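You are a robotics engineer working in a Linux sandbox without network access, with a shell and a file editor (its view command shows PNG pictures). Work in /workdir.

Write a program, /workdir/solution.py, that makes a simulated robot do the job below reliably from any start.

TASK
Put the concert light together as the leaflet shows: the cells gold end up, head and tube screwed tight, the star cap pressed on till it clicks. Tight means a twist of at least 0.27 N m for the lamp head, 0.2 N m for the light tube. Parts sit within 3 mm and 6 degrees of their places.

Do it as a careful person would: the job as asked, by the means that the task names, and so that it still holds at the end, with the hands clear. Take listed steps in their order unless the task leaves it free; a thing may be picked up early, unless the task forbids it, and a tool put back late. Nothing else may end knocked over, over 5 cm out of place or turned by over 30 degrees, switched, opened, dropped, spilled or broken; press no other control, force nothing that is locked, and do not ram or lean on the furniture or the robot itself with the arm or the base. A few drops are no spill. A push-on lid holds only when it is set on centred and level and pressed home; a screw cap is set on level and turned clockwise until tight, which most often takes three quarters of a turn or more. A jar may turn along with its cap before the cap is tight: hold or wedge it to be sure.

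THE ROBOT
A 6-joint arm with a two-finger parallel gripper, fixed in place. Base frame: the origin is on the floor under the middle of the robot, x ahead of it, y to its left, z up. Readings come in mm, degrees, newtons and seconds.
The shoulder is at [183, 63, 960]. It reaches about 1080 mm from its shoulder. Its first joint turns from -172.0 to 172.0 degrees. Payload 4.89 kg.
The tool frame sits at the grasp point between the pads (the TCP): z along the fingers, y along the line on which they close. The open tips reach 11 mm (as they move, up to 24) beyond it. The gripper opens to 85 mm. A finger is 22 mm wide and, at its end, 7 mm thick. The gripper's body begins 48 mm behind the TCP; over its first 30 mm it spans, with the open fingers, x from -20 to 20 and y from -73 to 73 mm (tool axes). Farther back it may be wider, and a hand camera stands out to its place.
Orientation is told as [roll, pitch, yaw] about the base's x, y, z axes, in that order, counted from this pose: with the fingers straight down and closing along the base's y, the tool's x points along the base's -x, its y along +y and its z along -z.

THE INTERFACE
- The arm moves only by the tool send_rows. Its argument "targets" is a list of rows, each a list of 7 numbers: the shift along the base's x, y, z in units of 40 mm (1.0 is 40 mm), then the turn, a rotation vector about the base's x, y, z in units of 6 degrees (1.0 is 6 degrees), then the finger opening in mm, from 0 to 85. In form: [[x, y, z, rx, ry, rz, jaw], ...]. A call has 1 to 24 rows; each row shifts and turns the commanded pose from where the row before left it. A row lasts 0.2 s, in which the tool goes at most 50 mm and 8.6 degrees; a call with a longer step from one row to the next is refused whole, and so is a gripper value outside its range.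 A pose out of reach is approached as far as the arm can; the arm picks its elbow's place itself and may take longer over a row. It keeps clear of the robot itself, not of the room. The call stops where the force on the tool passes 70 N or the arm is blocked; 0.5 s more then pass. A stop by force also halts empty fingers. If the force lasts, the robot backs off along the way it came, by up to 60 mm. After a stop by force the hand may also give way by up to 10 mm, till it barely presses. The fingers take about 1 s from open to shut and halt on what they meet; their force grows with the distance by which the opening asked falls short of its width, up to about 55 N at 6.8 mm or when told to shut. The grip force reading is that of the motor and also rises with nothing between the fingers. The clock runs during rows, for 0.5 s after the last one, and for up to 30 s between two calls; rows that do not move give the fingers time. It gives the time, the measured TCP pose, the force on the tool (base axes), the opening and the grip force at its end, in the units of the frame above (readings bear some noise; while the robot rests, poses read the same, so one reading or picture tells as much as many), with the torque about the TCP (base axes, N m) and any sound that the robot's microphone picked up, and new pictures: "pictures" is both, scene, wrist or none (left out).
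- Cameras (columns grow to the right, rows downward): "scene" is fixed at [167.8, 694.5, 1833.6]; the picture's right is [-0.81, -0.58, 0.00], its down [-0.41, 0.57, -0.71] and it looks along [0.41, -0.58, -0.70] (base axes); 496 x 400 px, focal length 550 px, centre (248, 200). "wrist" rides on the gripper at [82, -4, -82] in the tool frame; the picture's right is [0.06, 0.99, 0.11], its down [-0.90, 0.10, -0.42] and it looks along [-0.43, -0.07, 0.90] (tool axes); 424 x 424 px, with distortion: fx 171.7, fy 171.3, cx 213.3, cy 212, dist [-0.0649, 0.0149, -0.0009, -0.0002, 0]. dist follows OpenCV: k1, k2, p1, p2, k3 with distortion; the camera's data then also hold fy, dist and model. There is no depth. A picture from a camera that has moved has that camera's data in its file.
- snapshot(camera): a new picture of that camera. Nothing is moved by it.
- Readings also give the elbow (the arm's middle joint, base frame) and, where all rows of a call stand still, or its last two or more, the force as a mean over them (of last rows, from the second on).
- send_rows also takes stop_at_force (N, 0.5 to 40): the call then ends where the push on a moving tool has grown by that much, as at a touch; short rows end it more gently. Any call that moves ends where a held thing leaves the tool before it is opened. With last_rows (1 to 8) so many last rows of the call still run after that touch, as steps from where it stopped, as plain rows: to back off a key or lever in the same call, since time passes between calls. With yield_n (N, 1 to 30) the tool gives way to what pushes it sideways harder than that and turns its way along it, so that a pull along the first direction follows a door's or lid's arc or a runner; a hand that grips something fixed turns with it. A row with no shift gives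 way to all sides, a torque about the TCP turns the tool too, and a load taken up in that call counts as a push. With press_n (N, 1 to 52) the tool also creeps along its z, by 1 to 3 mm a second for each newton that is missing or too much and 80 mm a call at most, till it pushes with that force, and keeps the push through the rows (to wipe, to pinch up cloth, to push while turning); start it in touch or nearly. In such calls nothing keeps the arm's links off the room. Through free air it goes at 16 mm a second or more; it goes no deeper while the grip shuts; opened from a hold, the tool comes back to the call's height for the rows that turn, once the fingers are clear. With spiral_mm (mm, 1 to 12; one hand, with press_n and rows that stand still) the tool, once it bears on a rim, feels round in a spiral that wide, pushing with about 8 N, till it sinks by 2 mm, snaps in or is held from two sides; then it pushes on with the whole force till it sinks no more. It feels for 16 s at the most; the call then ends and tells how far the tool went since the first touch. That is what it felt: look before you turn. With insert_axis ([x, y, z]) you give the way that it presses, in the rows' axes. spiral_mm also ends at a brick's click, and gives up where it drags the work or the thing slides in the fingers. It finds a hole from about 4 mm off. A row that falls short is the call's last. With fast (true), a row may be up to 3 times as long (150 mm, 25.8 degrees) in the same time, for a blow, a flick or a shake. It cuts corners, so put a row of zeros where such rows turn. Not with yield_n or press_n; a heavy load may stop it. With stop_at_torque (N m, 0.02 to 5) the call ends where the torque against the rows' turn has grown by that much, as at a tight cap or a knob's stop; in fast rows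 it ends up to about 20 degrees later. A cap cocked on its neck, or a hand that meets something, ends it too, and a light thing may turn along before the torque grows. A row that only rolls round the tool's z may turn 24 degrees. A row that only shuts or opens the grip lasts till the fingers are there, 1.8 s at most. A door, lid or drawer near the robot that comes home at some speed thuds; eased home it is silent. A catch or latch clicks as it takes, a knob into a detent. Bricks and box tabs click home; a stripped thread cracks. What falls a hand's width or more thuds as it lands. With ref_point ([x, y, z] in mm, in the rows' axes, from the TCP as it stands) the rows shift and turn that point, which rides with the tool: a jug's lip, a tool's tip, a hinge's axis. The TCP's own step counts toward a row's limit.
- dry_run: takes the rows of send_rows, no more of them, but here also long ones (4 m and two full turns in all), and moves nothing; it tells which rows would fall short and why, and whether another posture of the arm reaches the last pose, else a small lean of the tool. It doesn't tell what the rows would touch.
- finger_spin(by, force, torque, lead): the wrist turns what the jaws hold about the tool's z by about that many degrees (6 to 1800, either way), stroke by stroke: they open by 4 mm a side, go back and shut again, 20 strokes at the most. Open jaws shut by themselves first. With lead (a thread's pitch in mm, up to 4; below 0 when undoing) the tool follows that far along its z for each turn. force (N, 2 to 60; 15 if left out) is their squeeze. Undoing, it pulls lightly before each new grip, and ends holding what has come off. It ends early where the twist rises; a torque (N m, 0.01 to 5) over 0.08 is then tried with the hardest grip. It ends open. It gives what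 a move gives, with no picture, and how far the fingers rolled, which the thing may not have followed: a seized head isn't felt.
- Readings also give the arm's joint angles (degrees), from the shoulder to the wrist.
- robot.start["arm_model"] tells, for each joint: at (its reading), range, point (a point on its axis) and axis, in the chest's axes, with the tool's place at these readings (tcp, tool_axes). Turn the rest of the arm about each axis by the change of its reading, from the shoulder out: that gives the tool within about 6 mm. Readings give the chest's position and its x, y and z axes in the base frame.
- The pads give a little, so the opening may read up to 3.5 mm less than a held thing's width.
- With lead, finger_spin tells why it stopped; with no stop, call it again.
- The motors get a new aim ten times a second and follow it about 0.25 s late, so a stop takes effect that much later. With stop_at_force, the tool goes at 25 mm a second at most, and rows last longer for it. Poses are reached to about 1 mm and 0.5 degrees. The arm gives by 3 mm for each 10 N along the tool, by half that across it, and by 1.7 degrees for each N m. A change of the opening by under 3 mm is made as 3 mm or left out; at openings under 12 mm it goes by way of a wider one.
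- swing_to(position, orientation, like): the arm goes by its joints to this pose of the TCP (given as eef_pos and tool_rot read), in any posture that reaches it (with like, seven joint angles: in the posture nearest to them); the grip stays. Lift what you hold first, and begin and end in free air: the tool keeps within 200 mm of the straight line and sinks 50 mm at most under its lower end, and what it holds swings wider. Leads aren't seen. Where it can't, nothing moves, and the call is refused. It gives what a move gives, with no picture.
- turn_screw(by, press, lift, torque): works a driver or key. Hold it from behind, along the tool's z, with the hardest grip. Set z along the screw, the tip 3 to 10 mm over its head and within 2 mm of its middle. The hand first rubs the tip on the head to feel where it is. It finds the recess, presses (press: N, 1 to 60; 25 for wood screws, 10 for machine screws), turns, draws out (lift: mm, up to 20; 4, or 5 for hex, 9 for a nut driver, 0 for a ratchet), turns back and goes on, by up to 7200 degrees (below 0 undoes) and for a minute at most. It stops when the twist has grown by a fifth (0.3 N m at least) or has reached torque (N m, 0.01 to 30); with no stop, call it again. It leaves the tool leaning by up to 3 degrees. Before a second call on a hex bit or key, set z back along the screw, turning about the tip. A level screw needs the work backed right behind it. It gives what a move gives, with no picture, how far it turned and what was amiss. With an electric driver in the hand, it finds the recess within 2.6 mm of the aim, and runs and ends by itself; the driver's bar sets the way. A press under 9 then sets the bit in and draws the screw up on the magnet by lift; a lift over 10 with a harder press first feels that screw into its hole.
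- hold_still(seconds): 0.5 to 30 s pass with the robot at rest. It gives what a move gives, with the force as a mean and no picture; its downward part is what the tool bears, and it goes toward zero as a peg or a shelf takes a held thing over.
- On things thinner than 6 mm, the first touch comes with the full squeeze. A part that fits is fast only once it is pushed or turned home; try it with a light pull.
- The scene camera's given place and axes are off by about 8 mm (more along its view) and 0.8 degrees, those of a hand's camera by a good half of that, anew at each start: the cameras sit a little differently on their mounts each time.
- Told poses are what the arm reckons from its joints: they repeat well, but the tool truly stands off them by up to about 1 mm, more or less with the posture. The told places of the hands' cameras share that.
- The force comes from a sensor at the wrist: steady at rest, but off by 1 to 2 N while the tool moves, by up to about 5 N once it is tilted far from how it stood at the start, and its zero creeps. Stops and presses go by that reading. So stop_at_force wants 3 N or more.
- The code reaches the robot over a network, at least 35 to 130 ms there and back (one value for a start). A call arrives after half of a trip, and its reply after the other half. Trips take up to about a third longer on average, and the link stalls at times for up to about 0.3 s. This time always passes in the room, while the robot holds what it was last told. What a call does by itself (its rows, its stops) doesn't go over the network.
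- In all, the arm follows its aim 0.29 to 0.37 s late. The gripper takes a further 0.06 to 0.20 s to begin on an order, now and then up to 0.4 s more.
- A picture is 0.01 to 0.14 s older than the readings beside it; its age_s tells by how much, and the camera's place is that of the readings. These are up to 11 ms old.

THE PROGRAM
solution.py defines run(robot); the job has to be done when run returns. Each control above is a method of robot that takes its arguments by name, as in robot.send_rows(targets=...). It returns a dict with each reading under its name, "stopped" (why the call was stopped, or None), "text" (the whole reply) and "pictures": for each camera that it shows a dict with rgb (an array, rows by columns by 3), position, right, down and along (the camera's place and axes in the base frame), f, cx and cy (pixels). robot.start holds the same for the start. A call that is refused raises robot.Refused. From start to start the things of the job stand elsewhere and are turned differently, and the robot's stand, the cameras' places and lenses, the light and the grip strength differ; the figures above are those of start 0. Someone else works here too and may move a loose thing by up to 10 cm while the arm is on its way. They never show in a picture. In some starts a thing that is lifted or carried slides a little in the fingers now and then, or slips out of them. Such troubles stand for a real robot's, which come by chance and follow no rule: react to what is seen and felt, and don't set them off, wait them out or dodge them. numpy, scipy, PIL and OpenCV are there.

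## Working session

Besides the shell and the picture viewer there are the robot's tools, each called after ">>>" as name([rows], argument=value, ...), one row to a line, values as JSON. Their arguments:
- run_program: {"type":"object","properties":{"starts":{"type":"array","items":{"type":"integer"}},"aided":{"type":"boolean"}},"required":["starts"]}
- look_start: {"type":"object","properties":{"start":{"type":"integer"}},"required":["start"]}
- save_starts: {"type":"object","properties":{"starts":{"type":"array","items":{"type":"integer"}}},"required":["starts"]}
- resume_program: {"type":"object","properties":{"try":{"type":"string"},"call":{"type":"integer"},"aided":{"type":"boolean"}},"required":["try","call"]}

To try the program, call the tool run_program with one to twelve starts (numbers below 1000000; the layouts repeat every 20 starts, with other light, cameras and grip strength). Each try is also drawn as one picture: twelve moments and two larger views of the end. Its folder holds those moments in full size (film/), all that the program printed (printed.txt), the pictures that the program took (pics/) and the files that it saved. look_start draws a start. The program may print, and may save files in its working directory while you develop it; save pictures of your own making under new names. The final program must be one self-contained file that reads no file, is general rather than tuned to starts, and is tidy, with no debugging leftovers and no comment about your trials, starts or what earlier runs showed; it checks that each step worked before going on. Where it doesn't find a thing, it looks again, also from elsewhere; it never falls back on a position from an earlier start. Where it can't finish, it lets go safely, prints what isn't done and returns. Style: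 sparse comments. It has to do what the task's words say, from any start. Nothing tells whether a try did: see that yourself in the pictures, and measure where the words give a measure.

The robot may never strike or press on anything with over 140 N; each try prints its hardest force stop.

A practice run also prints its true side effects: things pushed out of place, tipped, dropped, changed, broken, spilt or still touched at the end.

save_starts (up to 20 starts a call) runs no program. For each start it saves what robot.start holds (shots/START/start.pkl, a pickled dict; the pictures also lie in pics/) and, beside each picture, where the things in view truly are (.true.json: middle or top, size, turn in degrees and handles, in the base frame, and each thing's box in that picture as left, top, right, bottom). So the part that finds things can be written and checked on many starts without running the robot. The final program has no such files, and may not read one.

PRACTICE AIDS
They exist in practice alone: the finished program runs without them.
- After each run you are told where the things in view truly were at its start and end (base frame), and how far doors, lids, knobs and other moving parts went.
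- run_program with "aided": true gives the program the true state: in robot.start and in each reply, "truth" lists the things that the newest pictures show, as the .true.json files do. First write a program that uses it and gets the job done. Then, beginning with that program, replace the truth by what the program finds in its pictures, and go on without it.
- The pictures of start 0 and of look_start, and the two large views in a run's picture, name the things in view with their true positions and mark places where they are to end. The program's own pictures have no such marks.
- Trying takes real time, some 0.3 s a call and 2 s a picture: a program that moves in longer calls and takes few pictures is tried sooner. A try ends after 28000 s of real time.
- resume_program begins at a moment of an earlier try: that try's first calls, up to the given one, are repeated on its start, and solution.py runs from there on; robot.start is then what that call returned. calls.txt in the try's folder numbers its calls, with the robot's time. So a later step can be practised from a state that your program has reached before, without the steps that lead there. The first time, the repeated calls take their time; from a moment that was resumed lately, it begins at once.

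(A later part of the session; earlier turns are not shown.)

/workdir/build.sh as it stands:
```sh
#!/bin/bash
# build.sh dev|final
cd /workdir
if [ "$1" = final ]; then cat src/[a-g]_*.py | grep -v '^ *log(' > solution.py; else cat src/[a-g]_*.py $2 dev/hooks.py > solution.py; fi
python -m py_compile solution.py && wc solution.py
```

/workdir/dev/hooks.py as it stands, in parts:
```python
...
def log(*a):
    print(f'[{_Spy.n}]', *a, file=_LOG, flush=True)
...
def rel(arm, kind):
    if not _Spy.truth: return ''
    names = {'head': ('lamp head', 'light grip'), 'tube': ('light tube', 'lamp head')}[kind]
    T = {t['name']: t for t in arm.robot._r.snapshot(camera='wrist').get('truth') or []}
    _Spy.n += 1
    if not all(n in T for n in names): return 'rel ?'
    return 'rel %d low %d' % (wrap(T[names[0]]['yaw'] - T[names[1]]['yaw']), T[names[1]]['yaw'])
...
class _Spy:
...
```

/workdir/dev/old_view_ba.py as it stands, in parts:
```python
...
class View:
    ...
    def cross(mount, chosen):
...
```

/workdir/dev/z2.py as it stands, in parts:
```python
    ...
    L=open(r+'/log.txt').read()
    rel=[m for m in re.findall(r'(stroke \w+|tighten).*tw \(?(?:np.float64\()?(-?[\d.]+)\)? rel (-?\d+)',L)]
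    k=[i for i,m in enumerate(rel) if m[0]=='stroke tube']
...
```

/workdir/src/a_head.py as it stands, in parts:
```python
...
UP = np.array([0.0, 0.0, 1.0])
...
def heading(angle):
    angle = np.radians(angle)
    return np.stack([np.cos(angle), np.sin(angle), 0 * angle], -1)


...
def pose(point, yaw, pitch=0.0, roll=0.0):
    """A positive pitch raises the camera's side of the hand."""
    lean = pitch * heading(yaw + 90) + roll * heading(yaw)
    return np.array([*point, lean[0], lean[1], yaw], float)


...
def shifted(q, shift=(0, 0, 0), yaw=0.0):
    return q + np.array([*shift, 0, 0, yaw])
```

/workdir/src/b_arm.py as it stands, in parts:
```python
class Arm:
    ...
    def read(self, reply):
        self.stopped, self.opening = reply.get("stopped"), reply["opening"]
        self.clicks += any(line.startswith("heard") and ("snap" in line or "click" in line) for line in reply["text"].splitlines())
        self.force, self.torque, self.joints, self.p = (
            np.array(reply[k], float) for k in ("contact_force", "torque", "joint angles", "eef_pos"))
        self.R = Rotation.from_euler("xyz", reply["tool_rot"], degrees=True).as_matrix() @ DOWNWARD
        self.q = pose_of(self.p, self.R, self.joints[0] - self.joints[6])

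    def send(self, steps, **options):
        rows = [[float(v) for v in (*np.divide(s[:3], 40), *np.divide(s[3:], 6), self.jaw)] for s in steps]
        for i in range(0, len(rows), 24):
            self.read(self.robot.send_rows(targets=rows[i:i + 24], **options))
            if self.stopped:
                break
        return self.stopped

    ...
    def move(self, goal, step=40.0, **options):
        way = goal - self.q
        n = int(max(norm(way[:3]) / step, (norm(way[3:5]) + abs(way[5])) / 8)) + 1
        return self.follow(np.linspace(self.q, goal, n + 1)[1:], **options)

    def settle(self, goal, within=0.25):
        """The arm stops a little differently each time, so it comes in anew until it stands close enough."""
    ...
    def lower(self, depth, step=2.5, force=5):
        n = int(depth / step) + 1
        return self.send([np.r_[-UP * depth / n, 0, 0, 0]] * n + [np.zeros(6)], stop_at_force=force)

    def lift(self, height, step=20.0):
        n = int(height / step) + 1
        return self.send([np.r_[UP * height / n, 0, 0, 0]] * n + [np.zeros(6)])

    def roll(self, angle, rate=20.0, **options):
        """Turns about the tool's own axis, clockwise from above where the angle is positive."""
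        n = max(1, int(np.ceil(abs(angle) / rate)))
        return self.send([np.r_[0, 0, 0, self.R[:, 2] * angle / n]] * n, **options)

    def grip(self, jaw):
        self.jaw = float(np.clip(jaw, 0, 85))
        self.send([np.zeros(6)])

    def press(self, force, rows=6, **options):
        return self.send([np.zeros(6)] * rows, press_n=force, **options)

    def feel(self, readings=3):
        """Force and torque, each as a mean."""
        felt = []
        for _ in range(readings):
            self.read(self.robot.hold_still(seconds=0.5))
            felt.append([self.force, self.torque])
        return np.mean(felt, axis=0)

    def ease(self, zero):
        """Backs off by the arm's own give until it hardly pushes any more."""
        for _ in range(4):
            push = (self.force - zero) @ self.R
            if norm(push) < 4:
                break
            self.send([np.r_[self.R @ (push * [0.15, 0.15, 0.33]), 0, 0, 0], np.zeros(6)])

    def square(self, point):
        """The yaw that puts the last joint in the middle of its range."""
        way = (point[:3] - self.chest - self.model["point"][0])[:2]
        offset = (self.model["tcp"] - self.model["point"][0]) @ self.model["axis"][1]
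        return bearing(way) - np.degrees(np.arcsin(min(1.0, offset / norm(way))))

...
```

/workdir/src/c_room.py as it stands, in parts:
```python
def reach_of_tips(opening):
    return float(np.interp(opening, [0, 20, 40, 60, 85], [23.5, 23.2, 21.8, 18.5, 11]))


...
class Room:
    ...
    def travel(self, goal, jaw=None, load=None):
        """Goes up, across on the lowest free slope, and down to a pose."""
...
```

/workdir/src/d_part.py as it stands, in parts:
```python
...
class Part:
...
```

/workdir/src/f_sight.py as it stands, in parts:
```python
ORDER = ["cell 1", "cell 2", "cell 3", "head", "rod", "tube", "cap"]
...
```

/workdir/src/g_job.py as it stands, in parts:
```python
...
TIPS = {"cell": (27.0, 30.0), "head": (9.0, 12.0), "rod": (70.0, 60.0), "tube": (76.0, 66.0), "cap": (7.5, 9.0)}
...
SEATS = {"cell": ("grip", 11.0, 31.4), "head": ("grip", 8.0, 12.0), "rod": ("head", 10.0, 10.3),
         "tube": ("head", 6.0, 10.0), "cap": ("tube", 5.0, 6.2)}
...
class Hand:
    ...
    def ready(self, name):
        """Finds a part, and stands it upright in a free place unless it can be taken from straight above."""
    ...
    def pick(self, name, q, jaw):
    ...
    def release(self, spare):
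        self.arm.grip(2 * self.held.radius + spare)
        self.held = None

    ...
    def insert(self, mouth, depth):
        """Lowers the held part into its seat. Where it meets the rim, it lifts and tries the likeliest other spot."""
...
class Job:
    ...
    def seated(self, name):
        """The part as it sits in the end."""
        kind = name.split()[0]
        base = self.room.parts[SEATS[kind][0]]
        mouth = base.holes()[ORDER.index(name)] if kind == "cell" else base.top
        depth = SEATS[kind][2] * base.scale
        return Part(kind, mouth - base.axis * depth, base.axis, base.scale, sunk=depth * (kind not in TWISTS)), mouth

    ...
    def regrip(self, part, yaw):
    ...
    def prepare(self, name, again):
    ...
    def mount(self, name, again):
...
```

```bash
cd /workdir && for r in 043_start1 044_start1; do grep -E '^(24[7-9]|25[0-9]|26[0-2]) ' runs/$r/moves.txt | cut -c1-150; echo; done; grep -h 'fit_head' runs/044_start1/moves.txt | sed -n '18,40p' | cut -c1-190;  grep -h 'fit_head' runs/043_start1/moves.txt | sed -n '28,42p' | cut -c1-190
```

```text
248 fit_head.screw.ease 344.6 [540.2, -240.3, 850.6] [0.1, 0.1, 168.8] F [1.5, 0.1, 5.0] T [0.03, 0.13, 0.02] o 37.6 
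249 fit_head.screw.ease 345.7 [539.9, -239.6, 850.4] [0.2, 0.1, 168.8] F [1.3, -0.9, 2.8] T [-0.05, 0.12, 0.01] o 37.6 
250 fit_head.screw.regrip.grip 347.0 [539.6, -239.3, 849.8] [-0.3, -0.3, 168.8] F [0.5, 0.2, 0.2] T [-0.04, 0.07, 0.0] o 52.1 
251 fit_head.screw.regrip.roll 350.8 [539.5, -239.5, 849.7] [0.5, -0.2, 109.2] F [0.8, -0.2, -0.2] T [0.02, 0.11, 0.02] o 52.1 
252 fit_head.screw.regrip.settle.follow 352.3 [540.5, -239.5, 852.7] [0.0, -0.1, 109.0] F [1.0, -0.1, -0.2] T [0.0, 0.13, 0.01] o 52.1 
253 fit_head.screw.regrip.settle.follow 353.7 [540.3, -240.5, 852.0] [0.0, -0.1, 108.7] F [0.5, 0.3, 0.2] T [-0.04, 0.07, 0.01] o 52.1 
254 fit_head.screw.regrip.settle.follow 355.2 [540.2, -240.4, 852.0] [0.0, -0.1, 108.7] F [0.9, -0.3, -0.2] T [0.04, 0.12, 0.02] o 52.1 
255 fit_head.screw.regrip.grip 356.8 [540.3, -240.4, 852.1] [0.0, -0.1, 108.7] F [0.9, -0.3, 0.1] T [0.01, 0.11, 0.01] o 37.6 
256 fit_head.screw.press 358.7 [540.6, -240.5, 851.9] [0.1, 0.0, 108.7] F [-2.0, 1.7, 30.8] T [0.2, 0.39, 0.01] o 37.6 
257 fit_head.screw.roll 363.4 [540.9, -240.4, 851.4] [-0.1, 0.0, 169.4] F [0.4, 2.4, 29.9] T [0.2, 0.33, 0.18] o 37.6 
259 fit_head.screw.ease 364.5 [540.6, -240.0, 851.7] [0.1, 0.1, 168.8] F [1.6, -0.1, 8.2] T [-0.13, 0.17, 0.02] o 37.6 
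260 fit_head.screw.ease 365.5 [540.1, -240.3, 851.8] [-0.1, 0.1, 168.7] F [2.0, -0.2, 3.6] T [-0.08, 0.09, 0.01] o 37.6 
261 fit_head.screw.regrip.grip 366.8 [539.8, -239.3, 851.2] [-0.1, 0.1, 168.7] F [0.7, -0.1, 0.4] T [0.0, 0.11, 0.0] o 52.1 
262 fit_head.screw.regrip.roll 370.0 [540.0, -239.2, 851.3] [-0.1, -0.3, 48.9] F [0.9, -0.2, -0.6] T [0.02, 0.12, 0.0] o 52.1 

247 fit_head.screw.regrip.grip 345.6 [540.3, -240.4, 852.5] [0.0, -0.1, 108.8] F [1.0, 0.1, 0.3] T [-0.03, 0.15, 0.01] o 37.6 
248 fit_head.screw.press 347.5 [540.5, -240.5, 852.3] [0.0, -0.1, 108.8] F [-2.4, 2.0, 31.0] T [0.17, 0.37, 0.01] o 37.6 
249 fit_head.screw.roll 352.2 [540.7, -240.6, 851.8] [-0.3, 0.0, 169.3] F [-1.5, 3.4, 28.5] T [0.17, 0.38, 0.17] o 37.6 
251 fit_head.screw.ease 353.3 [540.3, -240.1, 851.9] [-0.2, 0.1, 168.9] F [2.0, 0.3, 7.6] T [-0.08, 0.16, 0.01] o 37.6 
252 fit_head.screw.ease 354.4 [539.9, -240.1, 852.0] [-0.2, 0.2, 168.9] F [2.0, -0.2, 3.3] T [-0.06, 0.1, 0.02] o 37.6 
253 fit_head.screw.regrip.grip 355.6 [540.2, -239.5, 851.9] [-0.2, 0.2, 168.9] F [1.2, 0.4, -0.1] T [-0.07, 0.16, 0.0] o 52.1 
254 fit_head.screw.regrip.roll 359.0 [539.7, -239.5, 851.3] [0.2, -0.4, 48.9] F [0.5, -0.1, -0.2] T [-0.01, 0.07, 0.0] o 52.1 
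255 fit_head.screw.regrip.settle.follow 360.4 [540.4, -240.9, 852.5] [-0.4, -0.1, 49.0] F [0.7, 0.3, -0.2] T [-0.06, 0.09, 0.01] o 52.1 
256 fit_head.screw.regrip.settle.follow 361.9 [539.7, -239.4, 852.3] [0.1, 0.0, 48.8] F [1.0, 0.2, -0.1] T [-0.04, 0.14, 0.0] o 52.1 
257 fit_head.screw.regrip.settle.follow 363.3 [540.8, -239.7, 852.5] [0.1, 0.0, 49.0] F [0.7, -0.2, -0.3] T [0.0, 0.09, 0.01] o 52.1 
258 fit_head.screw.regrip.settle.follow 364.8 [539.4, -240.1, 852.3] [0.0, 0.0, 48.9] F [1.2, -0.1, -0.2] T [0.0, 0.17, 0.01] o 52.1 
259 fit_head.screw.regrip.settle.follow 366.2 [540.4, -240.6, 852.4] [0.0, 0.0, 49.0] F [0.7, 0.2, -0.1] T [-0.05, 0.09, 0.01] o 52.1 
260 fit_head.screw.regrip.settle.follow 367.7 [540.5, -239.7, 852.3] [0.0, 0.0, 49.0] F [0.7, 0.2, 0.2] T [-0.04, 0.09, 0.0] o 52.1 
261 fit_head.screw.regrip.grip 369.3 [540.5, -239.6, 852.4] [0.0, 0.0, 49.0] F [0.7, 0.0, 0.6] T [-0.02, 0.07, 0.0] o 37.6 
262 fit_head.screw.press 371.2 [540.8, -240.1, 852.2] [0.1, 0.0, 49.0] F [-2.5, 5.0, 40.9] T [0.3, 0.48, 0.0] o 37.6 

198 fit_head.take.pick.settle.follow 267.9 [624.1, -407.5, 767.7] [-0.1, 0.0, -47.1] F [0.2, 0.1, 0.0] T [-0.03, 0.02, 0.0] o 58.3 
200 fit_head.take.pick.grip 270.1 [624.1, -407.5, 767.9] [-0.1, 0.0, -47.1] F [0.6, 0.1, -0.1] T [-0.02, 0.07, 0.01] o 37.2 
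202 fit_head.take.pick.move.follow 271.8 [623.5, -407.8, 798.5] [-0.1, 0.0, -47.1] F [0.6, -0.4, -0.8] T [0.04, 0.09, -0.02] o 37.2 
203 fit_head.take.pick.move.follow 273.3 [624.4, -407.9, 838.1] [-0.1, 0.0, -47.1] F [0.5, 0.5, -0.6] T [-0.09, 0.06, -0.01] o 37.2 
205 fit_head.insert.travel.move.follow 275.6 [539.0, -239.3, 893.8] [0.0, -0.1, -25.9] F [0.5, -0.5, -0.5] T [0.07, 0.06, 0.0] o 37.2 
207 fit_head.insert.move.follow 277.0 [540.2, -240.4, 877.7] [0.0, -0.1, -26.0] F [0.2, 0.2, -0.1] T [-0.05, 0.02, 0.01] o 37.2 
208 fit_head.insert.settle.follow 278.4 [539.7, -240.1, 877.9] [-0.1, 0.3, -25.9] F [0.5, -0.1, -0.3] T [-0.02, 0.06, 0.01] o 37.2 
209 fit_head.insert.move.follow 279.9 [539.4, -239.8, 864.4] [0.0, -0.2, -26.4] F [0.3, 0.1, -0.4] T [-0.02, 0.03, 0.0] o 37.2 
210 fit_head.insert.settle.follow 281.4 [539.8, -239.9, 863.2] [0.5, 0.3, -25.9] F [0.4, 0.1, -0.1] T [-0.03, 0.06, 0.01] o 37.2 
211 fit_head.insert.settle.follow 282.8 [540.0, -239.7, 863.2] [0.0, 0.2, -25.6] F [0.4, 0.0, -0.3] T [-0.01, 0.05, 0.01] o 37.2 
212 fit_head.insert.settle.follow 284.3 [540.0, -240.0, 864.5] [0.0, 0.2, -26.2] F [0.5, 0.2, -0.2] T [-0.03, 0.06, 0.0] o 37.2 
214 fit_head.insert.lower 286.2 [540.0, -240.1, 853.3] [0.0, 0.2, -26.2] F [0.2, 0.1, 0.1] T [-0.02, 0.02, 0.01] o 37.2 ['stopped in row 6: the force on the tool changed by as much as was as
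216 fit_head.screw.regrip.grip 287.6 [540.0, -240.1, 853.3] [0.0, 0.2, -26.2] F [0.5, 0.3, 0.5] T [-0.05, 0.06, 0.02] o 51.7 
217 fit_head.screw.regrip.roll 289.7 [540.1, -240.2, 853.2] [0.1, -0.6, 109.3] F [0.6, -0.3, 0.2] T [0.02, 0.08, 0.0] o 51.7 
218 fit_head.screw.regrip.settle.follow 291.2 [539.7, -239.6, 852.3] [0.1, 0.1, 108.7] F [0.1, 0.1, 0.2] T [-0.03, 0.02, 0.0] o 51.7 
219 fit_head.screw.regrip.grip 292.8 [539.7, -239.6, 852.5] [0.0, 0.1, 108.7] F [0.3, 0.2, 0.6] T [-0.04, 0.04, 0.01] o 37.6 
220 fit_head.screw.press 294.7 [540.2, -240.1, 852.3] [0.1, -0.1, 108.7] F [-3.5, 3.7, 29.2] T [0.24, 0.31, -0.01] o 37.6 
221 fit_head.screw.roll 299.4 [540.0, -240.2, 851.1] [-0.1, 0.1, 168.8] F [-4.3, 3.9, 29.9] T [0.25, 0.31, 0.01] o 37.6 
223 fit_head.screw.ease 300.8 [539.8, -239.7, 851.3] [0.0, 0.3, 168.8] F [-0.2, -1.2, 5.0] T [0.02, 0.08, 0.01] o 37.6 
224 fit_head.screw.ease 301.8 [539.5, -239.7, 851.3] [-0.1, 0.4, 168.8] F [1.0, -0.2, 2.9] T [-0.03, 0.03, 0.01] o 37.6 
225 fit_head.screw.regrip.grip 303.1 [538.4, -239.5, 850.3] [-0.1, 0.4, 168.7] F [0.6, 0.1, 0.1] T [-0.01, 0.09, 0.01] o 52.1 
226 fit_head.screw.regrip.roll 306.9 [538.9, -239.1, 850.6] [-0.5, -0.1, 109.3] F [0.6, 0.1, 0.1] T [-0.02, 0.07, 0.0] o 52.1 
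227 fit_head.screw.regrip.settle.follow 308.4 [539.7, -240.3, 852.0] [0.3, -0.1, 109.0] F [0.6, 0.2, 0.1] T [-0.04, 0.09, 0.0] o 52.1 
212 fit_head.insert.settle.follow 284.3 [540.6, -240.0, 864.8] [0.0, -0.1, -26.1] F [0.2, -0.1, -0.3] T [0.01, 0.01, 0.0] o 37.2 
213 fit_head.insert.settle.follow 285.8 [540.4, -239.9, 864.5] [0.0, -0.1, -26.0] F [0.4, 0.0, -0.3] T [-0.01, 0.06, -0.01] o 37.2 
215 fit_head.insert.lower 287.7 [540.2, -239.7, 854.1] [0.0, -0.1, -26.0] F [0.4, 0.2, 0.2] T [-0.01, 0.08, 0.01] o 37.2 ['stopped in row 6: the force on the tool changed by as much as was a
217 fit_head.screw.regrip.grip 289.1 [540.2, -239.7, 854.1] [0.0, -0.1, -26.0] F [0.7, 0.1, -0.1] T [-0.02, 0.09, 0.0] o 51.7 
218 fit_head.screw.regrip.roll 291.1 [539.9, -240.0, 853.9] [0.1, 0.2, 109.2] F [0.6, 0.3, 0.0] T [-0.05, 0.09, 0.02] o 51.7 
219 fit_head.screw.regrip.settle.follow 292.6 [539.8, -240.7, 851.9] [-0.2, -0.2, 108.7] F [0.8, 0.3, 0.1] T [-0.05, 0.1, 0.0] o 51.7 
220 fit_head.screw.regrip.settle.follow 294.0 [540.1, -239.1, 852.8] [-0.2, -0.2, 108.8] F [0.6, 0.2, -0.2] T [-0.05, 0.09, -0.01] o 51.7 
221 fit_head.screw.regrip.settle.follow 295.5 [540.5, -240.3, 852.1] [0.1, 0.2, 109.1] F [0.7, 0.3, 0.2] T [-0.05, 0.09, 0.0] o 51.7 
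222 fit_head.screw.regrip.settle.follow 296.9 [539.5, -239.9, 852.2] [0.1, 0.2, 108.9] F [0.7, -0.5, 0.3] T [0.06, 0.09, 0.0] o 51.7 
223 fit_head.screw.regrip.grip 298.6 [539.6, -239.9, 852.4] [0.1, 0.2, 108.9] F [0.5, -0.1, 0.4] T [-0.01, 0.05, 0.0] o 37.6 
224 fit_head.screw.press 300.5 [540.0, -240.5, 852.2] [0.2, 0.0, 108.9] F [-2.9, 3.1, 29.2] T [0.25, 0.36, 0.0] o 37.6 
225 fit_head.screw.roll 305.2 [540.5, -240.6, 850.7] [0.0, 0.1, 168.8] F [-2.4, 3.5, 28.7] T [0.16, 0.27, 0.04] o 37.6 
227 fit_head.screw.ease 306.3 [540.3, -240.2, 850.9] [0.2, 0.2, 168.7] F [0.4, -0.6, 7.5] T [-0.07, 0.15, 0.0] o 37.6 
228 fit_head.screw.ease 307.4 [539.9, -240.2, 850.9] [0.1, 0.3, 168.7] F [1.0, -0.2, 2.9] T [-0.09, 0.0, 0.01] o 37.6 
229 fit_head.screw.regrip.grip 308.6 [539.3, -239.0, 850.2] [0.0, -0.2, 168.7] F [0.6, -0.6, 0.1] T [0.07, 0.08, 0.01] o 52.1 
```

```bash
cd /workdir && cat > dev/x_t2.py <<'E'


def run(robot):
    job = Job(robot); arm = job.arm
    s = 0.991
    foot = arm.p - UP * (9 * s + 3 + reach_of_tips(37.5))
    job.room.table = foot[2] - 82 * s
    part = Part('head', foot, UP, s)
    arm.grip(55)
    _Spy.truth = robot.snapshot(camera='wrist')['truth']
    for k in range(2):
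        zero = job.regrip(part, arm.square(part.foot) + 150)
        arm.press(50)
        for _ in range(5):
            arm.roll(60, 10, press_n=50)
            log('roll', round((zero[1] - arm.torque) @ arm.R[:, 2], 2), arm.p[2], rel(arm, 'head'))
        arm.ease(zero[0])
    zero = job.regrip(part, arm.square(part.foot))
    r = robot.finger_spin(by=200, force=40, torque=0.4, lead=1.5)
    log(r['text']); arm.read(r)
    log(rel(arm, 'head'))
    for k in range(1):
        zero = job.regrip(part, arm.square(part.foot) - 150)
        arm.press(50)
        for _ in range(10):
            arm.roll(-30, 5, press_n=50)
            log('undo', round((zero[1] - arm.torque) @ arm.R[:, 2], 2), arm.p[2], rel(arm, 'head'))
        arm.ease(zero[0])
E
./build.sh dev dev/x_t2.py
```

```text
 1217  7412 60902 solution.py
```

>>> resume_program(try="044_start1", call=252, aided=true)

```text
start 1: the program ran to its end; ended at 467 s after 79 calls; force stops 0; side effects: wr head is still touched; wr head was turned back after it was tightened; picture: runs/054_start1/film.png
truly, at the start (base frame, mm): slim cell middle [597.0, -21.0, 763.0], turned -106.0 degrees; slim cell middle [587.0, -59.0, 763.0], turned 20.0 degrees; slim cell middle [577.0, -98.0, 763.0], turned -147.0 degrees; glitter rod middle [566.0, -138.0, 788.0], turned 76.0 degrees; lamp head middle [624.0, -408.0, 759.0], turned 118.0 degrees; light tube middle [524.0, -487.0, 753.0], turned 123.0 degrees; star cap middle [397.0, -414.0, 746.0], turned -70.0 degrees; light grip middle [540.0, -240.0, 786.0], turned -99.0 degrees
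truly, at the end (base frame, mm): glitter rod middle [566.0, -138.0, 788.0], turned 76.0 degrees; lamp head middle [540.0, -240.0, 842.0], turned -118.0 degrees; light tube middle [524.0, -487.0, 753.0], turned 123.0 degrees; star cap middle [397.0, -414.0, 746.0], turned -70.0 degrees; light grip middle [539.0, -240.0, 786.0], turned 19.0 degrees; cell holder middle [582.0, -79.0, 748.0], turned -105.0 degrees; leaflet middle [819.0, -303.0, 861.0], turned -94.0 degrees
```

>>> resume_program(try="043_start1", call=260, aided=true)

```text
start 1: the program ran to its end; ended at 477 s after 79 calls; force stops 0; side effects: wr head is still touched; wr head was turned back after it was tightened; picture: runs/055_start1/film.png
truly, at the start (base frame, mm): slim cell middle [597.0, -21.0, 763.0], turned -106.0 degrees; slim cell middle [587.0, -59.0, 763.0], turned 20.0 degrees; slim cell middle [577.0, -98.0, 763.0], turned -147.0 degrees; glitter rod middle [566.0, -138.0, 788.0], turned 76.0 degrees; lamp head middle [624.0, -408.0, 759.0], turned 118.0 degrees; light tube middle [524.0, -487.0, 753.0], turned 123.0 degrees; star cap middle [397.0, -414.0, 746.0], turned -70.0 degrees; light grip middle [540.0, -240.0, 786.0], turned -99.0 degrees
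truly, at the end (base frame, mm): lamp head middle [539.0, -240.0, 842.0], turned -111.0 degrees; light tube middle [524.0, -487.0, 753.0], turned 123.0 degrees; star cap middle [397.0, -414.0, 746.0], turned -70.0 degrees; light grip middle [540.0, -240.0, 786.0], turned 25.0 degrees; cell holder middle [582.0, -79.0, 748.0], turned -105.0 degrees; leaflet middle [819.0, -303.0, 861.0], turned -94.0 degrees
```

```bash
cd /workdir && for r in 054 055; do sed 's/np.float64//g; s/array//g' runs/${r}_start1/log.txt | grep -vE '^(time|eef|tool|contact|opening|grasp|joint|elbow|chest)'; done
```

```text
[12] roll 0.29 852.3 rel -68 low 28
[14] roll 0.26 852.1 rel -68 low -32
[16] roll 0.3 852.0 rel -68 low -92
[18] roll 0.23 851.5 rel -68 low -151
[20] roll 0.22 851.4 rel -68 low 149
[32] roll 0.31 851.7 rel -68 low 89
[34] roll 0.3 851.4 rel -68 low 30
[36] roll 0.28 851.4 rel -68 low -30
[38] roll 0.25 851.0 rel -68 low -90
[40] roll 0.26 850.6 rel -68 low -149
[49] time: 435.1
mean force: [0.74, 0.19, -0.12]
torque: [-0.02, 0.13, 0.0]
fingers rolled: 200.0
strokes: 3
[50] rel -68 low 10
[58] undo -0.13 851.0 rel -42 low 14
[60] undo -0.05 851.2 rel -13 low 15
[62] undo -0.06 851.3 rel 17 low 15
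[64] undo -0.06 851.4 rel 46 low 16
[66] undo -0.07 851.4 rel 76 low 16
[68] undo -0.05 851.5 rel 105 low 17
[70] undo -0.07 851.6 rel 134 low 18
[72] undo -0.09 851.7 rel 164 low 18
[74] undo -0.06 851.9 rel -166 low 18
[76] undo -0.07 852.1 rel -137 low 19
[79] cpu 0
[11] roll 0.3 851.2 rel -68 low 28
[13] roll 0.26 851.1 rel -68 low -32
[15] roll 0.29 851.1 rel -67 low -92
[17] roll 0.28 850.8 rel -67 low -152
[19] roll 0.25 850.5 rel -68 low 149
[31] roll 0.32 852.1 rel -67 low 89
[33] roll 0.32 851.6 rel -67 low 30
[35] roll 0.33 849.6 rel -68 low -23
[37] roll 0.32 848.2 rel -68 low -80
[39] roll 0.24 847.4 rel -67 low -140
[49] time: 445.1
mean force: [0.97, 0.27, -0.01]
torque: [-0.02, 0.13, -0.01]
fingers rolled: 200.0
strokes: 3
[50] rel -67 low 19
[59] undo -0.1 851.3 rel -41 low 22
[61] undo -0.06 851.2 rel -12 low 23
[63] undo -0.04 851.1 rel 17 low 23
[65] undo -0.04 851.1 rel 47 low 23
[67] undo -0.05 851.0 rel 77 low 23
[69] undo -0.06 851.1 rel 107 low 23
[71] undo -0.06 851.0 rel 136 low 24
[73] undo -0.07 850.9 rel 165 low 24
[75] undo -0.05 850.7 rel -165 low 24
[77] undo -0.04 850.6 rel -136 low 25
[79] cpu 0
```

```bash
cd /workdir && cat > dev/x_lib.py <<'E'


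def setup(robot, s, kind='head'):
    job = Job(robot); arm = job.arm
    r = Part(kind, UP, UP, s).radius
    foot = arm.p - UP * (TIPS[kind][0] * s + 3 + reach_of_tips(2 * r))
    job.room.table = foot[2] - (82 if kind == 'head' else 116) * s
    part = Part(kind, foot, UP, s)
    arm.grip(55)
    _Spy.truth = robot.snapshot(camera='wrist')['truth']
    log('begin', rel(arm, kind))
    return job, arm, part


def plain(job, part, press, angle, n, rate=10):
    arm = job.arm
    zero = job.regrip(part, arm.square(part.foot) + 150 * np.sign(angle))
    arm.press(press)
    out = []
    for _ in range(n):
        arm.roll(angle, rate, press_n=press)
        out.append('%.2f z%.1f %s' % ((zero[1] - arm.torque) @ arm.R[:, 2], arm.p[2] % 100, rel(arm, part.kind).replace('rel ', '').replace(' low ', '/')))
    log('plain', press, angle, ' | '.join(out))
    arm.ease(zero[0])


def wedged(job, part, press, angle, n, moment=1.0):
    arm = job.arm
    pivot = np.r_[part.foot[:2], job.room.table + 18]
    zero = job.regrip(part, arm.square(part.foot) + 90)
    home, side = arm.p, heading(arm.q[5] + 70)
    out = []
    for _ in range(n):
        for _ in range(14):
            wedge = np.cross(arm.p - pivot, zero[0] - arm.force) / 1000 + zero[1] - arm.torque
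            if wedge @ np.cross(UP, side) > moment or norm(arm.q[3:5]) > 10:
                break
            arm.send([np.r_[0, 0, 0, np.cross(UP, side) * 0.8], np.zeros(6)], ref_point=list(pivot - arm.p), press_n=press)
        arm.roll(angle, 3, press_n=press)
        out.append('%.2f l%.1f %s' % ((zero[1] - arm.torque) @ arm.R[:, 2], norm(arm.q[3:5]), rel(arm, part.kind).replace('rel ', '').replace(' low ', '/')))
    arm.move(pose(home, arm.q[5]), step=4)
    arm.ease(zero[0])
    log('wedged', press, angle, ' | '.join(out), 'after', rel(arm, part.kind))
E
mk() { cat dev/x_lib.py - > dev/x.py; ./build.sh dev dev/x.py; }
mk <<'E'
def run(robot):
    job, arm, part = setup(robot, 0.991)
    plain(job, part, 50, -30, 10)
E
```

```text
 1235  7539 61782 solution.py
```

>>> resume_program(try="044_start1", call=252, aided=true)

```text
start 1: the program ran to its end; ended at 382 s after 33 calls; force stops 0; side effects: wr head is still touched; wr head was turned back after it was tightened; picture: runs/056_start1/film.png
truly, at the start (base frame, mm): slim cell middle [597.0, -21.0, 763.0], turned -106.0 degrees; slim cell middle [587.0, -59.0, 763.0], turned 20.0 degrees; slim cell middle [577.0, -98.0, 763.0], turned -147.0 degrees; glitter rod middle [566.0, -138.0, 788.0], turned 76.0 degrees; lamp head middle [624.0, -408.0, 759.0], turned 118.0 degrees; light tube middle [524.0, -487.0, 753.0], turned 123.0 degrees; star cap middle [397.0, -414.0, 746.0], turned -70.0 degrees; light grip middle [540.0, -240.0, 786.0], turned -99.0 degrees
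truly, at the end (base frame, mm): lamp head middle [539.0, -240.0, 842.0], turned -40.0 degrees; light tube middle [524.0, -487.0, 753.0], turned 123.0 degrees; star cap middle [397.0, -414.0, 746.0], turned -70.0 degrees; light grip middle [540.0, -240.0, 786.0], turned 86.0 degrees; cell holder middle [582.0, -79.0, 748.0], turned -105.0 degrees; leaflet middle [819.0, -303.0, 861.0], turned -94.0 degrees
```

```bash
cd /workdir && cat runs/056*/log.txt; cat > mk.sh <<'E'
#!/bin/bash
cd /workdir; cat dev/x_lib.py - > dev/x.py; ./build.sh dev dev/x.py
E
chmod +x mk.sh; ./mk.sh <<'E'
def run(robot):
    job, arm, part = setup(robot, 1.016)
    plain(job, part, 50, 30, 10)
    wedged(job, part, 30, 12, 4, 1.3)
    wedged(job, part, 12, 12, 4, 1.6)
    plain(job, part, 50, -30, 10)
E
```

```text
[3] begin rel -63 low 82
[31] plain 50 -30 -0.06 z50.9 -34/83 | -0.07 z51.0 -4/83 | -0.08 z51.0 26/83 | -0.06 z51.1 56/83 | -0.05 z51.1 85/84 | -0.04 z51.2 115/84 | -0.07 z51.2 146/84 | -0.07 z51.1 174/85 | -0.06 z51.1 -156/85 | -0.04 z51.1 -125/85
[33] cpu 0
 1238  7556 61891 solution.py
```

>>> resume_program(try="052_start14", call=346, aided=true)

```text
start 14: the program ran to its end; ended at 693 s after 130 calls; force stops 0; side effects: wr head is still touched; picture: runs/057_start14/film.png
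truly, at the start (base frame, mm): slim cell middle [594.0, 123.0, 763.0], turned -158.0 degrees; slim cell middle [584.0, 84.0, 763.0], turned 25.0 degrees; slim cell middle [575.0, 44.0, 763.0], turned -166.0 degrees; glitter rod middle [565.0, 3.0, 789.0], turned -123.0 degrees; lamp head middle [634.0, -183.0, 759.0], turned -23.0 degrees; light tube middle [527.0, -177.0, 753.0], turned -66.0 degrees; star cap middle [674.0, -302.0, 746.0], turned -13.0 degrees; light grip middle [630.0, -48.0, 787.0], turned -87.0 degrees
truly, at the end (base frame, mm): glitter rod middle [565.0, 3.0, 789.0], turned -123.0 degrees; lamp head middle [629.0, -47.0, 842.0], turned 27.0 degrees; star cap middle [674.0, -302.0, 746.0], turned -13.0 degrees; light grip middle [630.0, -47.0, 787.0], turned 136.0 degrees; cell holder middle [580.0, 64.0, 748.0], turned -103.0 degrees; leaflet middle [788.0, 77.0, 869.0], turned -84.0 degrees
```

```bash
cd /workdir && cat runs/057*/log.txt
```

```text
[3] begin rel -102 low 156
[31] plain 50 30 0.44 z51.5 -108/136 | 0.32 z51.3 -109/106 | 0.41 z50.9 -110/78 | 0.38 z50.8 -110/48 | 0.31 z47.5 -111/22 | 0.26 z43.1 -110/-5 | 0.31 z38.7 -110/-30 | 0.21 z32.5 -112/-51 | 0.18 z25.5 -114/-68 | 0.30 z22.7 -113/-97
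[68] wedged 30 12 0.49 l9.4 -118/-102 | 0.41 l10.5 -120/-109 | 0.49 l10.4 -121/-114 | 0.43 l10.0 -120/-117 after rel -118 low -119
[100] wedged 12 12 0.44 l9.9 -123/-122 | 0.45 l10.4 -124/-129 | 0.67 l10.1 -125/-136 | 0.50 l10.3 -126/-140 after rel -122 low -143
[128] plain 50 -30 -0.24 z44.7 -116/-125 | -0.33 z44.5 -115/-97 | -0.33 z44.1 -114/-68 | -0.37 z43.6 -113/-40 | -0.28 z42.9 -109/-15 | -0.37 z42.2 -107/13 | -0.37 z42.1 -105/41 | -0.43 z41.0 -104/69 | -0.25 z40.8 -104/100 | -0.25 z40.5 -104/130
[130] cpu 1
```

```bash
cd /workdir && cat >> dev/x_lib.py <<'E'


def zs(robot):
    T = robot.snapshot(camera='wrist')['truth']
    return [(t['name'][:7], t['centre'], t['foot_top_z'], t['tilt']) for t in T if t['name'] in ('lamp head', 'light grip', 'slim cell')]


def pull(job, part, h=8):
    arm = job.arm
    zero = job.regrip(part, arm.square(part.foot))
    log('before', zs(arm.robot))
    arm.lift(h, 2)
    log('pulled', arm.feel()[0] - zero[0], zs(arm.robot))
    arm.lower(h + 2); arm.ease(zero[0])
E
./mk.sh <<'E'
def run(robot):
    job, arm, part = setup(robot, 1.016)
    pull(job, part)
    plain(job, part, 30, -30, 10)
    wedged(job, part, 30, -12, 4, 1.3)
    wedged(job, part, 30, -12, 4, 1.3)
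    plain(job, part, 30, -30, 10)
    plain(job, part, 30, 30, 10)
    plain(job, part, 40, 30, 10)
E
```

```text
 1255  7615 62430 solution.py
```

>>> resume_program(try="052_start14", call=346, aided=true)

```text
start 14: the program ran to its end; ended at 761 s after 203 calls; force stops 0; side effects: wr head is still touched; picture: runs/058_start14/film.png
truly, at the start (base frame, mm): slim cell middle [594.0, 123.0, 763.0], turned -158.0 degrees; slim cell middle [584.0, 84.0, 763.0], turned 25.0 degrees; slim cell middle [575.0, 44.0, 763.0], turned -166.0 degrees; glitter rod middle [565.0, 3.0, 789.0], turned -123.0 degrees; lamp head middle [634.0, -183.0, 759.0], turned -23.0 degrees; light tube middle [527.0, -177.0, 753.0], turned -66.0 degrees; star cap middle [674.0, -302.0, 746.0], turned -13.0 degrees; light grip middle [630.0, -48.0, 787.0], turned -87.0 degrees
truly, at the end (base frame, mm): glitter rod middle [565.0, 3.0, 789.0], turned -123.0 degrees; lamp head middle [630.0, -47.0, 842.0], turned 149.0 degrees; light tube middle [540.0, -360.0, 792.0], turned 41.0 degrees; star cap middle [674.0, -302.0, 746.0], turned -13.0 degrees; light grip middle [630.0, -47.0, 787.0], turned -121.0 degrees; cell holder middle [580.0, 64.0, 748.0], turned -103.0 degrees; leaflet middle [788.0, 77.0, 869.0], turned -84.0 degrees
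```

```bash
cd /workdir && cat runs/058*/log.txt
```

```text
[3] begin rel -102 low 156
[12] before [('lamp he', [630.0, -48.0, 842.0], [820.0, 865.0], 0), ('light g', [630.0, -47.0, 787.0], [741.0, 832.0], 0)]
[17] pulled [-0.08 -0.02 -1.58] [('lamp he', [630.0, -48.0, 850.0], [827.0, 872.0], 0), ('light g', [630.0, -47.0, 794.0], [748.0, 840.0], 0)]
[44] plain 30 -30 -0.23 z54.5 -93/176 | -0.15 z54.5 -92/-154 | -0.22 z54.5 -92/-125 | -0.18 z54.5 -91/-96 | -0.16 z54.4 -90/-67 | -0.26 z54.5 -89/-38 | -0.14 z54.7 -88/-8 | -0.20 z54.7 -87/20 | -0.15 z54.6 -85/49 | -0.13 z54.4 -86/79
[80] wedged 30 -12 -0.10 l8.9 -77/83 | -0.17 l9.2 -66/84 | -0.05 l9.9 -54/85 | -0.02 l10.0 -42/85 after rel -43 low 85
[111] wedged 30 -12 -0.04 l8.3 -30/84 | -0.01 l9.7 -17/84 | -0.04 l9.8 -5/84 | -0.02 l11.2 6/85 after rel 6 low 85
[141] plain 30 -30 -0.06 z54.0 35/86 | -0.05 z54.0 65/86 | -0.07 z54.1 94/87 | -0.09 z54.2 124/87 | -0.06 z54.3 154/87 | -0.08 z54.1 -177/87 | -0.09 z54.1 -147/87 | -0.08 z54.0 -118/88 | -0.06 z54.1 -88/88 | -0.05 z54.1 -58/88
[171] plain 30 30 0.01 z53.7 -88/88 | 0.01 z53.3 -118/88 | 0.02 z53.1 -147/87 | 0.03 z53.2 -177/87 | 0.03 z53.1 154/86 | 0.01 z52.8 124/86 | -0.01 z52.7 95/85 | 0.04 z52.6 65/85 | 0.03 z52.5 36/84 | 0.02 z52.3 6/84
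[201] plain 40 30 0.06 z53.5 -24/84 | 0.04 z53.3 -54/84 | 0.12 z53.2 -83/83 | 0.25 z53.3 -87/57 | 0.27 z53.3 -89/29 | 0.27 z53.2 -89/-1 | 0.27 z53.1 -90/-30 | 0.24 z53.0 -91/-59 | 0.26 z52.8 -91/-89 | 0.34 z52.7 -92/-118
[203] cpu 1
```

```bash
cd /workdir && cat > dev/z3.py <<'E'
import re,glob,os
for r in sorted(glob.glob('/workdir/runs/0[345]*_start*'),key=lambda s:(int(s.split('start')[1]),s)):
    if not os.path.exists(r+'/log.txt'): continue
    L=open(r+'/log.txt').read()
    rel=[m for m in re.findall(r'(stroke \w+|tighten).*tw \(?(?:np.float64\()?(-?[\d.]+)\)? rel (-?\d+)',L)]
    k=[i for i,m in enumerate(rel) if m[0]=='stroke tube']
    out=[]
    for hd in ((rel[:k[0]],rel[k[0]:]) if k else (rel,)):
        if not hd: continue
        tot=[300]
        for a,b in zip(hd,hd[1:]): tot.append(tot[-1]+(int(a[2])-int(b[2])+20)%360-20)
        j=min([i for i,m in enumerate(hd) if float(m[1])>0.1],default=len(hd)-1)
        out.append(f'{tot[j]} -> {tot[-3:]}')
    if out: print(r[-11:],'   tube '.join(out))
E
python dev/z3.py
```

```text
/034_start0 1281 -> [1297, 1302, 1306]
/042_start0 1279 -> [1290, 1293, 1296]   tube 1283 -> [1283, 1283, 1283]
/034_start1 1020 -> [1027, 1028, 1028]   tube 1015 -> [1025, 1027, 1027]
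/043_start1 1020 -> [1028, 1027, 1028]
/044_start1 1021 -> [1031, 1039, 1045]
/034_start2 1316 -> [1343, 1343, 1344]   tube 1322 -> [1331, 1331, 1331]
/043_start2 1316 -> [1338, 1338, 1340]   tube 1290 -> [1298, 1299, 1299]
/034_start3 1281 -> [1300, 1302, 1302]
/042_start3 1278 -> [1292, 1292, 1295]
/034_start4 1072 -> [1078, 1079, 1078]   tube 1068 -> [1078, 1078, 1078]
/043_start4 1071 -> [1078, 1078, 1078]   tube 1067 -> [1079, 1079, 1080]
/044_start4 1072 -> [1077, 1077, 1077]
/034_start5 1178 -> [1187, 1194, 1199]   tube 1168 -> [1183, 1186, 1186]
/042_start5 1182 -> [1196, 1201, 1203]   tube 1170 -> [1186, 1186, 1187]
/034_start6 886 -> [916, 916, 916]
/042_start6 889 -> [916, 915, 914]   tube 891 -> [894, 894, 894]
/034_start7 1034 -> [1034, 1034, 1034]   tube 1028 -> [1034, 1034, 1034]
/043_start7 1034 -> [1034, 1034, 1035]   tube 1031 -> [1034, 1035, 1034]
/044_start7 1034 -> [1034, 1034, 1035]
/042_start8 1279 -> [1288, 1293, 1296]
042_start10 1174 -> [1183, 1193, 1200]   tube 1173 -> [1173, 1174, 1174]
042_start11 1158 -> [1179, 1184, 1188]
043_start12 1096 -> [1100, 1100, 1100]   tube 1099 -> [1099, 1099, 1099]
044_start12 1094 -> [1101, 1101, 1102]
042_start13 955 -> [984, 983, 983]   tube 963 -> [964, 964, 964]
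042_start14 877 -> [907, 908, 909]   tube 888 -> [887, 887, 888]
052_start14 908 -> [938, 938, 941]   tube 887 -> [887, 887, 887]
043_start15 1183 -> [1199, 1206, 1212]   tube 1186 -> [1194, 1193, 1194]
043_start16 1089 -> [1096, 1103, 1104]   tube 1080 -> [1092, 1092, 1092]
043_start17 1006 -> [1025, 1026, 1026]   tube 1010 -> [1011, 1011, 1011]
043_start18 1316 -> [1322, 1331, 1338]   tube 1312 -> [1312, 1312, 1311]
043_start19 985 -> [1007, 1008, 1008]
```

```bash
cd /workdir && cat >> dev/x_lib.py <<'E'


def put_head(job):
    part, mouth = job.seated('head')
    job.hand.pick('head', *job.hand.ready('head'))
    job.hand.insert(mouth, SEATS['head'][1] * part.scale)
    job.hand.release(16)
    log('placed', rel(job.arm, 'head'))
    return part
E
./mk.sh <<'E'
def run(robot):
    job = Job(robot)
    job.prepare('head', False)
    part = put_head(job)
    plain(job, part, 30, 300, 1, 15)
    plain(job, part, 30, 300, 1, 15)
    plain(job, part, 30, 240, 1, 15)
    plain(job, part, 40, 15, 12, 5)
    wedged(job, part, 30, 12, 4, 1.3)
    wedged(job, part, 30, 12, 4, 1.3)
E
```

```text
 1265  7637 62705 solution.py
```

>>> run_program(starts=[14,6], aided=true)

```text
start 14: the program ran to its end; ended at 276 s after 207 calls; force stops 0; side effects: wr head is still touched; picture: runs/059_start14/film.png
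truly, at the start (base frame, mm): slim cell middle [594.0, 123.0, 763.0], turned -158.0 degrees; slim cell middle [584.0, 84.0, 763.0], turned 25.0 degrees; slim cell middle [575.0, 44.0, 763.0], turned -166.0 degrees; glitter rod middle [565.0, 3.0, 789.0], turned -123.0 degrees; lamp head middle [634.0, -183.0, 759.0], turned -23.0 degrees; light tube middle [527.0, -177.0, 753.0], turned -66.0 degrees; star cap middle [674.0, -302.0, 746.0], turned -13.0 degrees; light grip middle [630.0, -48.0, 787.0], turned -87.0 degrees
truly, at the end (base frame, mm): slim cell middle [594.0, 123.0, 763.0], turned -158.0 degrees; slim cell middle [584.0, 84.0, 763.0], turned 25.0 degrees; slim cell middle [575.0, 44.0, 763.0], turned -166.0 degrees; glitter rod middle [565.0, 3.0, 789.0], turned -123.0 degrees; lamp head middle [630.0, -47.0, 842.0], turned 28.0 degrees; light tube middle [527.0, -177.0, 753.0], turned -66.0 degrees; star cap middle [674.0, -302.0, 746.0], turned -13.0 degrees; light grip middle [630.0, -47.0, 787.0], turned 117.0 degrees; cell holder middle [580.0, 64.0, 748.0], turned -103.0 degrees; leaflet middle [788.0, 77.0, 869.0], turned -84.0 degrees

start 6: the program ran to its end; ended at 284 s after 206 calls; force stops 0; side effects: wr head is still touched; picture: runs/059_start6/film.png
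truly, at the start (base frame, mm): slim cell middle [566.0, -13.0, 761.0], turned -122.0 degrees; slim cell middle [544.0, -45.0, 761.0], turned 80.0 degrees; slim cell middle [523.0, -78.0, 761.0], turned 67.0 degrees; glitter rod middle [500.0, -113.0, 786.0], turned 98.0 degrees; lamp head middle [820.0, -413.0, 757.0], turned 82.0 degrees; light tube middle [583.0, -546.0, 752.0], turned -43.0 degrees; star cap middle [526.0, -254.0, 744.0], turned -48.0 degrees
truly, at the end (base frame, mm): slim cell middle [566.0, -13.0, 761.0], turned -122.0 degrees; slim cell middle [544.0, -45.0, 761.0], turned 80.0 degrees; slim cell middle [523.0, -78.0, 761.0], turned 67.0 degrees; glitter rod middle [500.0, -113.0, 786.0], turned 98.0 degrees; lamp head middle [627.0, -192.0, 839.0], turned 157.0 degrees; light tube middle [583.0, -546.0, 752.0], turned -43.0 degrees; star cap middle [526.0, -254.0, 744.0], turned -48.0 degrees; light grip middle [630.0, -192.0, 784.0], turned 149.0 degrees; cell holder middle [533.0, -62.0, 746.0], turned -124.0 degrees; leaflet middle [937.0, -129.0, 858.0], turned -107.0 degrees
```

```bash
cd /workdir && grep -hE 'placed|plain|wedged|heard' runs/059*/log.txt
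```

```text
[71] placed rel 77 low -87
[84] plain 30 300 0.05 z52.3 139/-88
[95] plain 30 300 0.03 z51.9 -160/-89
[110] plain 30 240 0.01 z52.7 -38/-91
[145] plain 40 15 0.05 z53.5 -52/-92 | 0.12 z52.6 -66/-92 | 0.27 z52.3 -79/-94 | 0.07 z50.4 -87/-97 | 0.43 z50.3 -89/-110 | 0.37 z50.3 -89/-125 | 0.33 z50.2 -89/-140 | 0.32 z50.4 -88/-155 | 0.42 z50.3 -89/-169 | 0.32 z50.3 -89/176 | 0.28 z50.2 -89/160 | 0.39 z50.3 -89/146
[177] wedged 30 12 0.55 l7.6 -88/137 | 0.61 l8.4 -88/133 | 0.51 l8.1 -89/131 | 0.79 l7.6 -89/131 after rel -89 low 130
[207] wedged 30 12 0.13 l7.7 -88/118 | 0.45 l8.2 -88/117 | 0.83 l8.0 -89/117 | 0.55 l7.7 -89/117 after rel -89 low 117
[72] placed rel -179 low -93
[81] plain 30 300 0.03 z47.2 -119/-93
[92] plain 30 300 0.03 z47.1 -59/-93
[104] plain 30 240 0.04 z47.5 63/-95
[138] plain 40 15 0.03 z48.6 48/-95 | 0.07 z48.0 33/-95 | 0.19 z47.4 21/-98 | 0.26 z46.8 15/-106 | 0.24 z45.6 8/-112 | 0.26 z43.9 7/-125 | 0.26 z42.9 8/-139 | 0.22 z42.5 7/-153 | 0.24 z42.0 8/-167 | 0.17 z40.3 8/-180 | 0.27 z40.2 7/166 | 0.24 z40.1 7/151
[174] wedged 30 12 0.78 l9.8 8/149 | 0.76 l9.6 7/149 | 0.63 l9.3 7/149 | 0.72 l9.0 7/149 after rel 8 low 149
[206] wedged 30 12 0.75 l10.7 8/150 | 0.79 l11.1 7/150 | 0.76 l11.1 8/149 | 0.68 l10.7 8/149 after rel 8 low 149
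```

```bash
cd /workdir && grep -E 'push' runs/052_start14/moves.txt | grep -E 'lower|press' | head -8 | cut -c1-200; ./mk.sh <<'E'
def run(robot):
    job = Job(robot); arm = job.arm
    job.prepare('head', False)
    def push(top, force, proud):
        q = pose(top + UP * reach_of_tips(0), arm.q[5])
        arm.move(shifted(arm.q, UP * max(0, q[2] + proud + 8 - arm.p[2])), step=10)
        job.room.travel(shifted(q, UP * (proud + 8)))
        arm.grip(0)
        arm.settle(shifted(q, UP * (proud + 8)), 0.7)
        arm.lower(proud + 14)
        out = [round(arm.p[2] - q[2], 1)]
        for f in (5, 12, 25, 40, 52, 52, 5):
            arm.press(f, 10); out.append((f, round(arm.p[2] - q[2], 1), arm.force[2]))
        log('push', out)
        arm.lift(40)
        return 0
    job.push = push
    for n in ORDER[:3]:
        job.mount(n, False)
    part = put_head(job)
    plain(job, part, 30, 300, 1, 15)
    plain(job, part, 30, 300, 1, 15)
    plain(job, part, 30, 240, 1, 15)
    plain(job, part, 40, 15, 12, 5)
    wedged(job, part, 30, 12, 4, 1.3)
    wedged(job, part, 30, 12, 4, 1.3)
E
```

```text
103 mount.fasten.push.lower 164.6 [626.3, -40.8, 868.8] [0.1, 0.2, -17.6] F [0.3, -0.5, 1.7] T [0.05, 0.01, 0.01] o 0.0 ['stopped in row 15: the force on the tool changed by as much as was asked; the 
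104 mount.fasten.push.press 166.9 [626.0, -41.0, 868.6] [0.2, 0.1, -17.6] F [0.0, 0.7, 10.9] T [0.0, 0.05, 0.01] o 0.0 
155 mount.fasten.push.lower 242.5 [628.0, -54.8, 868.7] [-0.2, -0.1, -19.3] F [0.5, -0.1, 0.8] T [0.02, 0.05, 0.0] o 0.0 ['stopped in row 15: the force on the tool changed by as much as was asked; the
156 mount.fasten.push.press 244.8 [628.0, -54.9, 868.4] [-0.2, -0.4, -19.3] F [0.6, -0.7, 11.8] T [0.0, 0.13, 0.0] o 0.0 
207 mount.fasten.push.lower 324.2 [638.1, -47.8, 868.8] [0.1, -0.2, -18.0] F [0.5, -0.6, 1.8] T [0.07, 0.05, 0.0] o 0.0 ['stopped in row 15: the force on the tool changed by as much as was asked; the 
208 mount.fasten.push.press 326.5 [638.5, -47.7, 868.5] [0.2, -0.5, -18.0] F [1.0, -0.3, 9.4] T [0.04, 0.05, -0.02] o 0.0 
618 mount.fasten.push.lower 878.1 [630.3, -48.1, 974.6] [-0.4, 0.1, -18.3] F [0.0, -0.5, 1.7] T [0.05, -0.01, -0.01] o 0.0 ['stopped in row 9: the force on the tool changed by as much as was asked; th
619 mount.fasten.push.press 880.4 [630.6, -47.9, 974.4] [-0.4, -0.1, -18.3] F [0.0, -0.4, 12.3] T [0.05, 0.08, -0.01] o 0.0 
 1281  7719 63360 solution.py
```

>>> run_program(starts=[14,6], aided=true)

```text
start 14: the program ran to its end; ended at 603 s after 402 calls; force stops 0; side effects: wr head is still touched; picture: runs/060_start14/film.png
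truly, at the start (base frame, mm): slim cell middle [594.0, 123.0, 763.0], turned -158.0 degrees; slim cell middle [584.0, 84.0, 763.0], turned 25.0 degrees; slim cell middle [575.0, 44.0, 763.0], turned -166.0 degrees; glitter rod middle [565.0, 3.0, 789.0], turned -123.0 degrees; lamp head middle [634.0, -183.0, 759.0], turned -23.0 degrees; light tube middle [527.0, -177.0, 753.0], turned -66.0 degrees; star cap middle [674.0, -302.0, 746.0], turned -13.0 degrees; light grip middle [630.0, -48.0, 787.0], turned -87.0 degrees
truly, at the end (base frame, mm): glitter rod middle [565.0, 3.0, 789.0], turned -123.0 degrees; lamp head middle [630.0, -49.0, 842.0], turned -8.0 degrees; light tube middle [527.0, -177.0, 753.0], turned -66.0 degrees; star cap middle [674.0, -302.0, 746.0], turned -13.0 degrees; light grip middle [629.0, -48.0, 787.0], turned 101.0 degrees; cell holder middle [580.0, 64.0, 748.0], turned -103.0 degrees; leaflet middle [788.0, 77.0, 869.0], turned -84.0 degrees

start 6: the program ran to its end; ended at 589 s after 386 calls; force stops 0; side effects: wr head is still touched; picture: runs/060_start6/film.png
truly, at the start (base frame, mm): slim cell middle [566.0, -13.0, 761.0], turned -122.0 degrees; slim cell middle [544.0, -45.0, 761.0], turned 80.0 degrees; slim cell middle [523.0, -78.0, 761.0], turned 67.0 degrees; glitter rod middle [500.0, -113.0, 786.0], turned 98.0 degrees; lamp head middle [820.0, -413.0, 757.0], turned 82.0 degrees; light tube middle [583.0, -546.0, 752.0], turned -43.0 degrees; star cap middle [526.0, -254.0, 744.0], turned -48.0 degrees
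truly, at the end (base frame, mm): glitter rod middle [500.0, -113.0, 786.0], turned 98.0 degrees; lamp head middle [629.0, -193.0, 838.0], turned 103.0 degrees; light tube middle [583.0, -546.0, 752.0], turned -43.0 degrees; star cap middle [526.0, -254.0, 744.0], turned -48.0 degrees; light grip middle [631.0, -192.0, 784.0], turned 114.0 degrees; cell holder middle [533.0, -62.0, 746.0], turned -124.0 degrees; leaflet middle [937.0, -129.0, 858.0], turned -107.0 degrees
```

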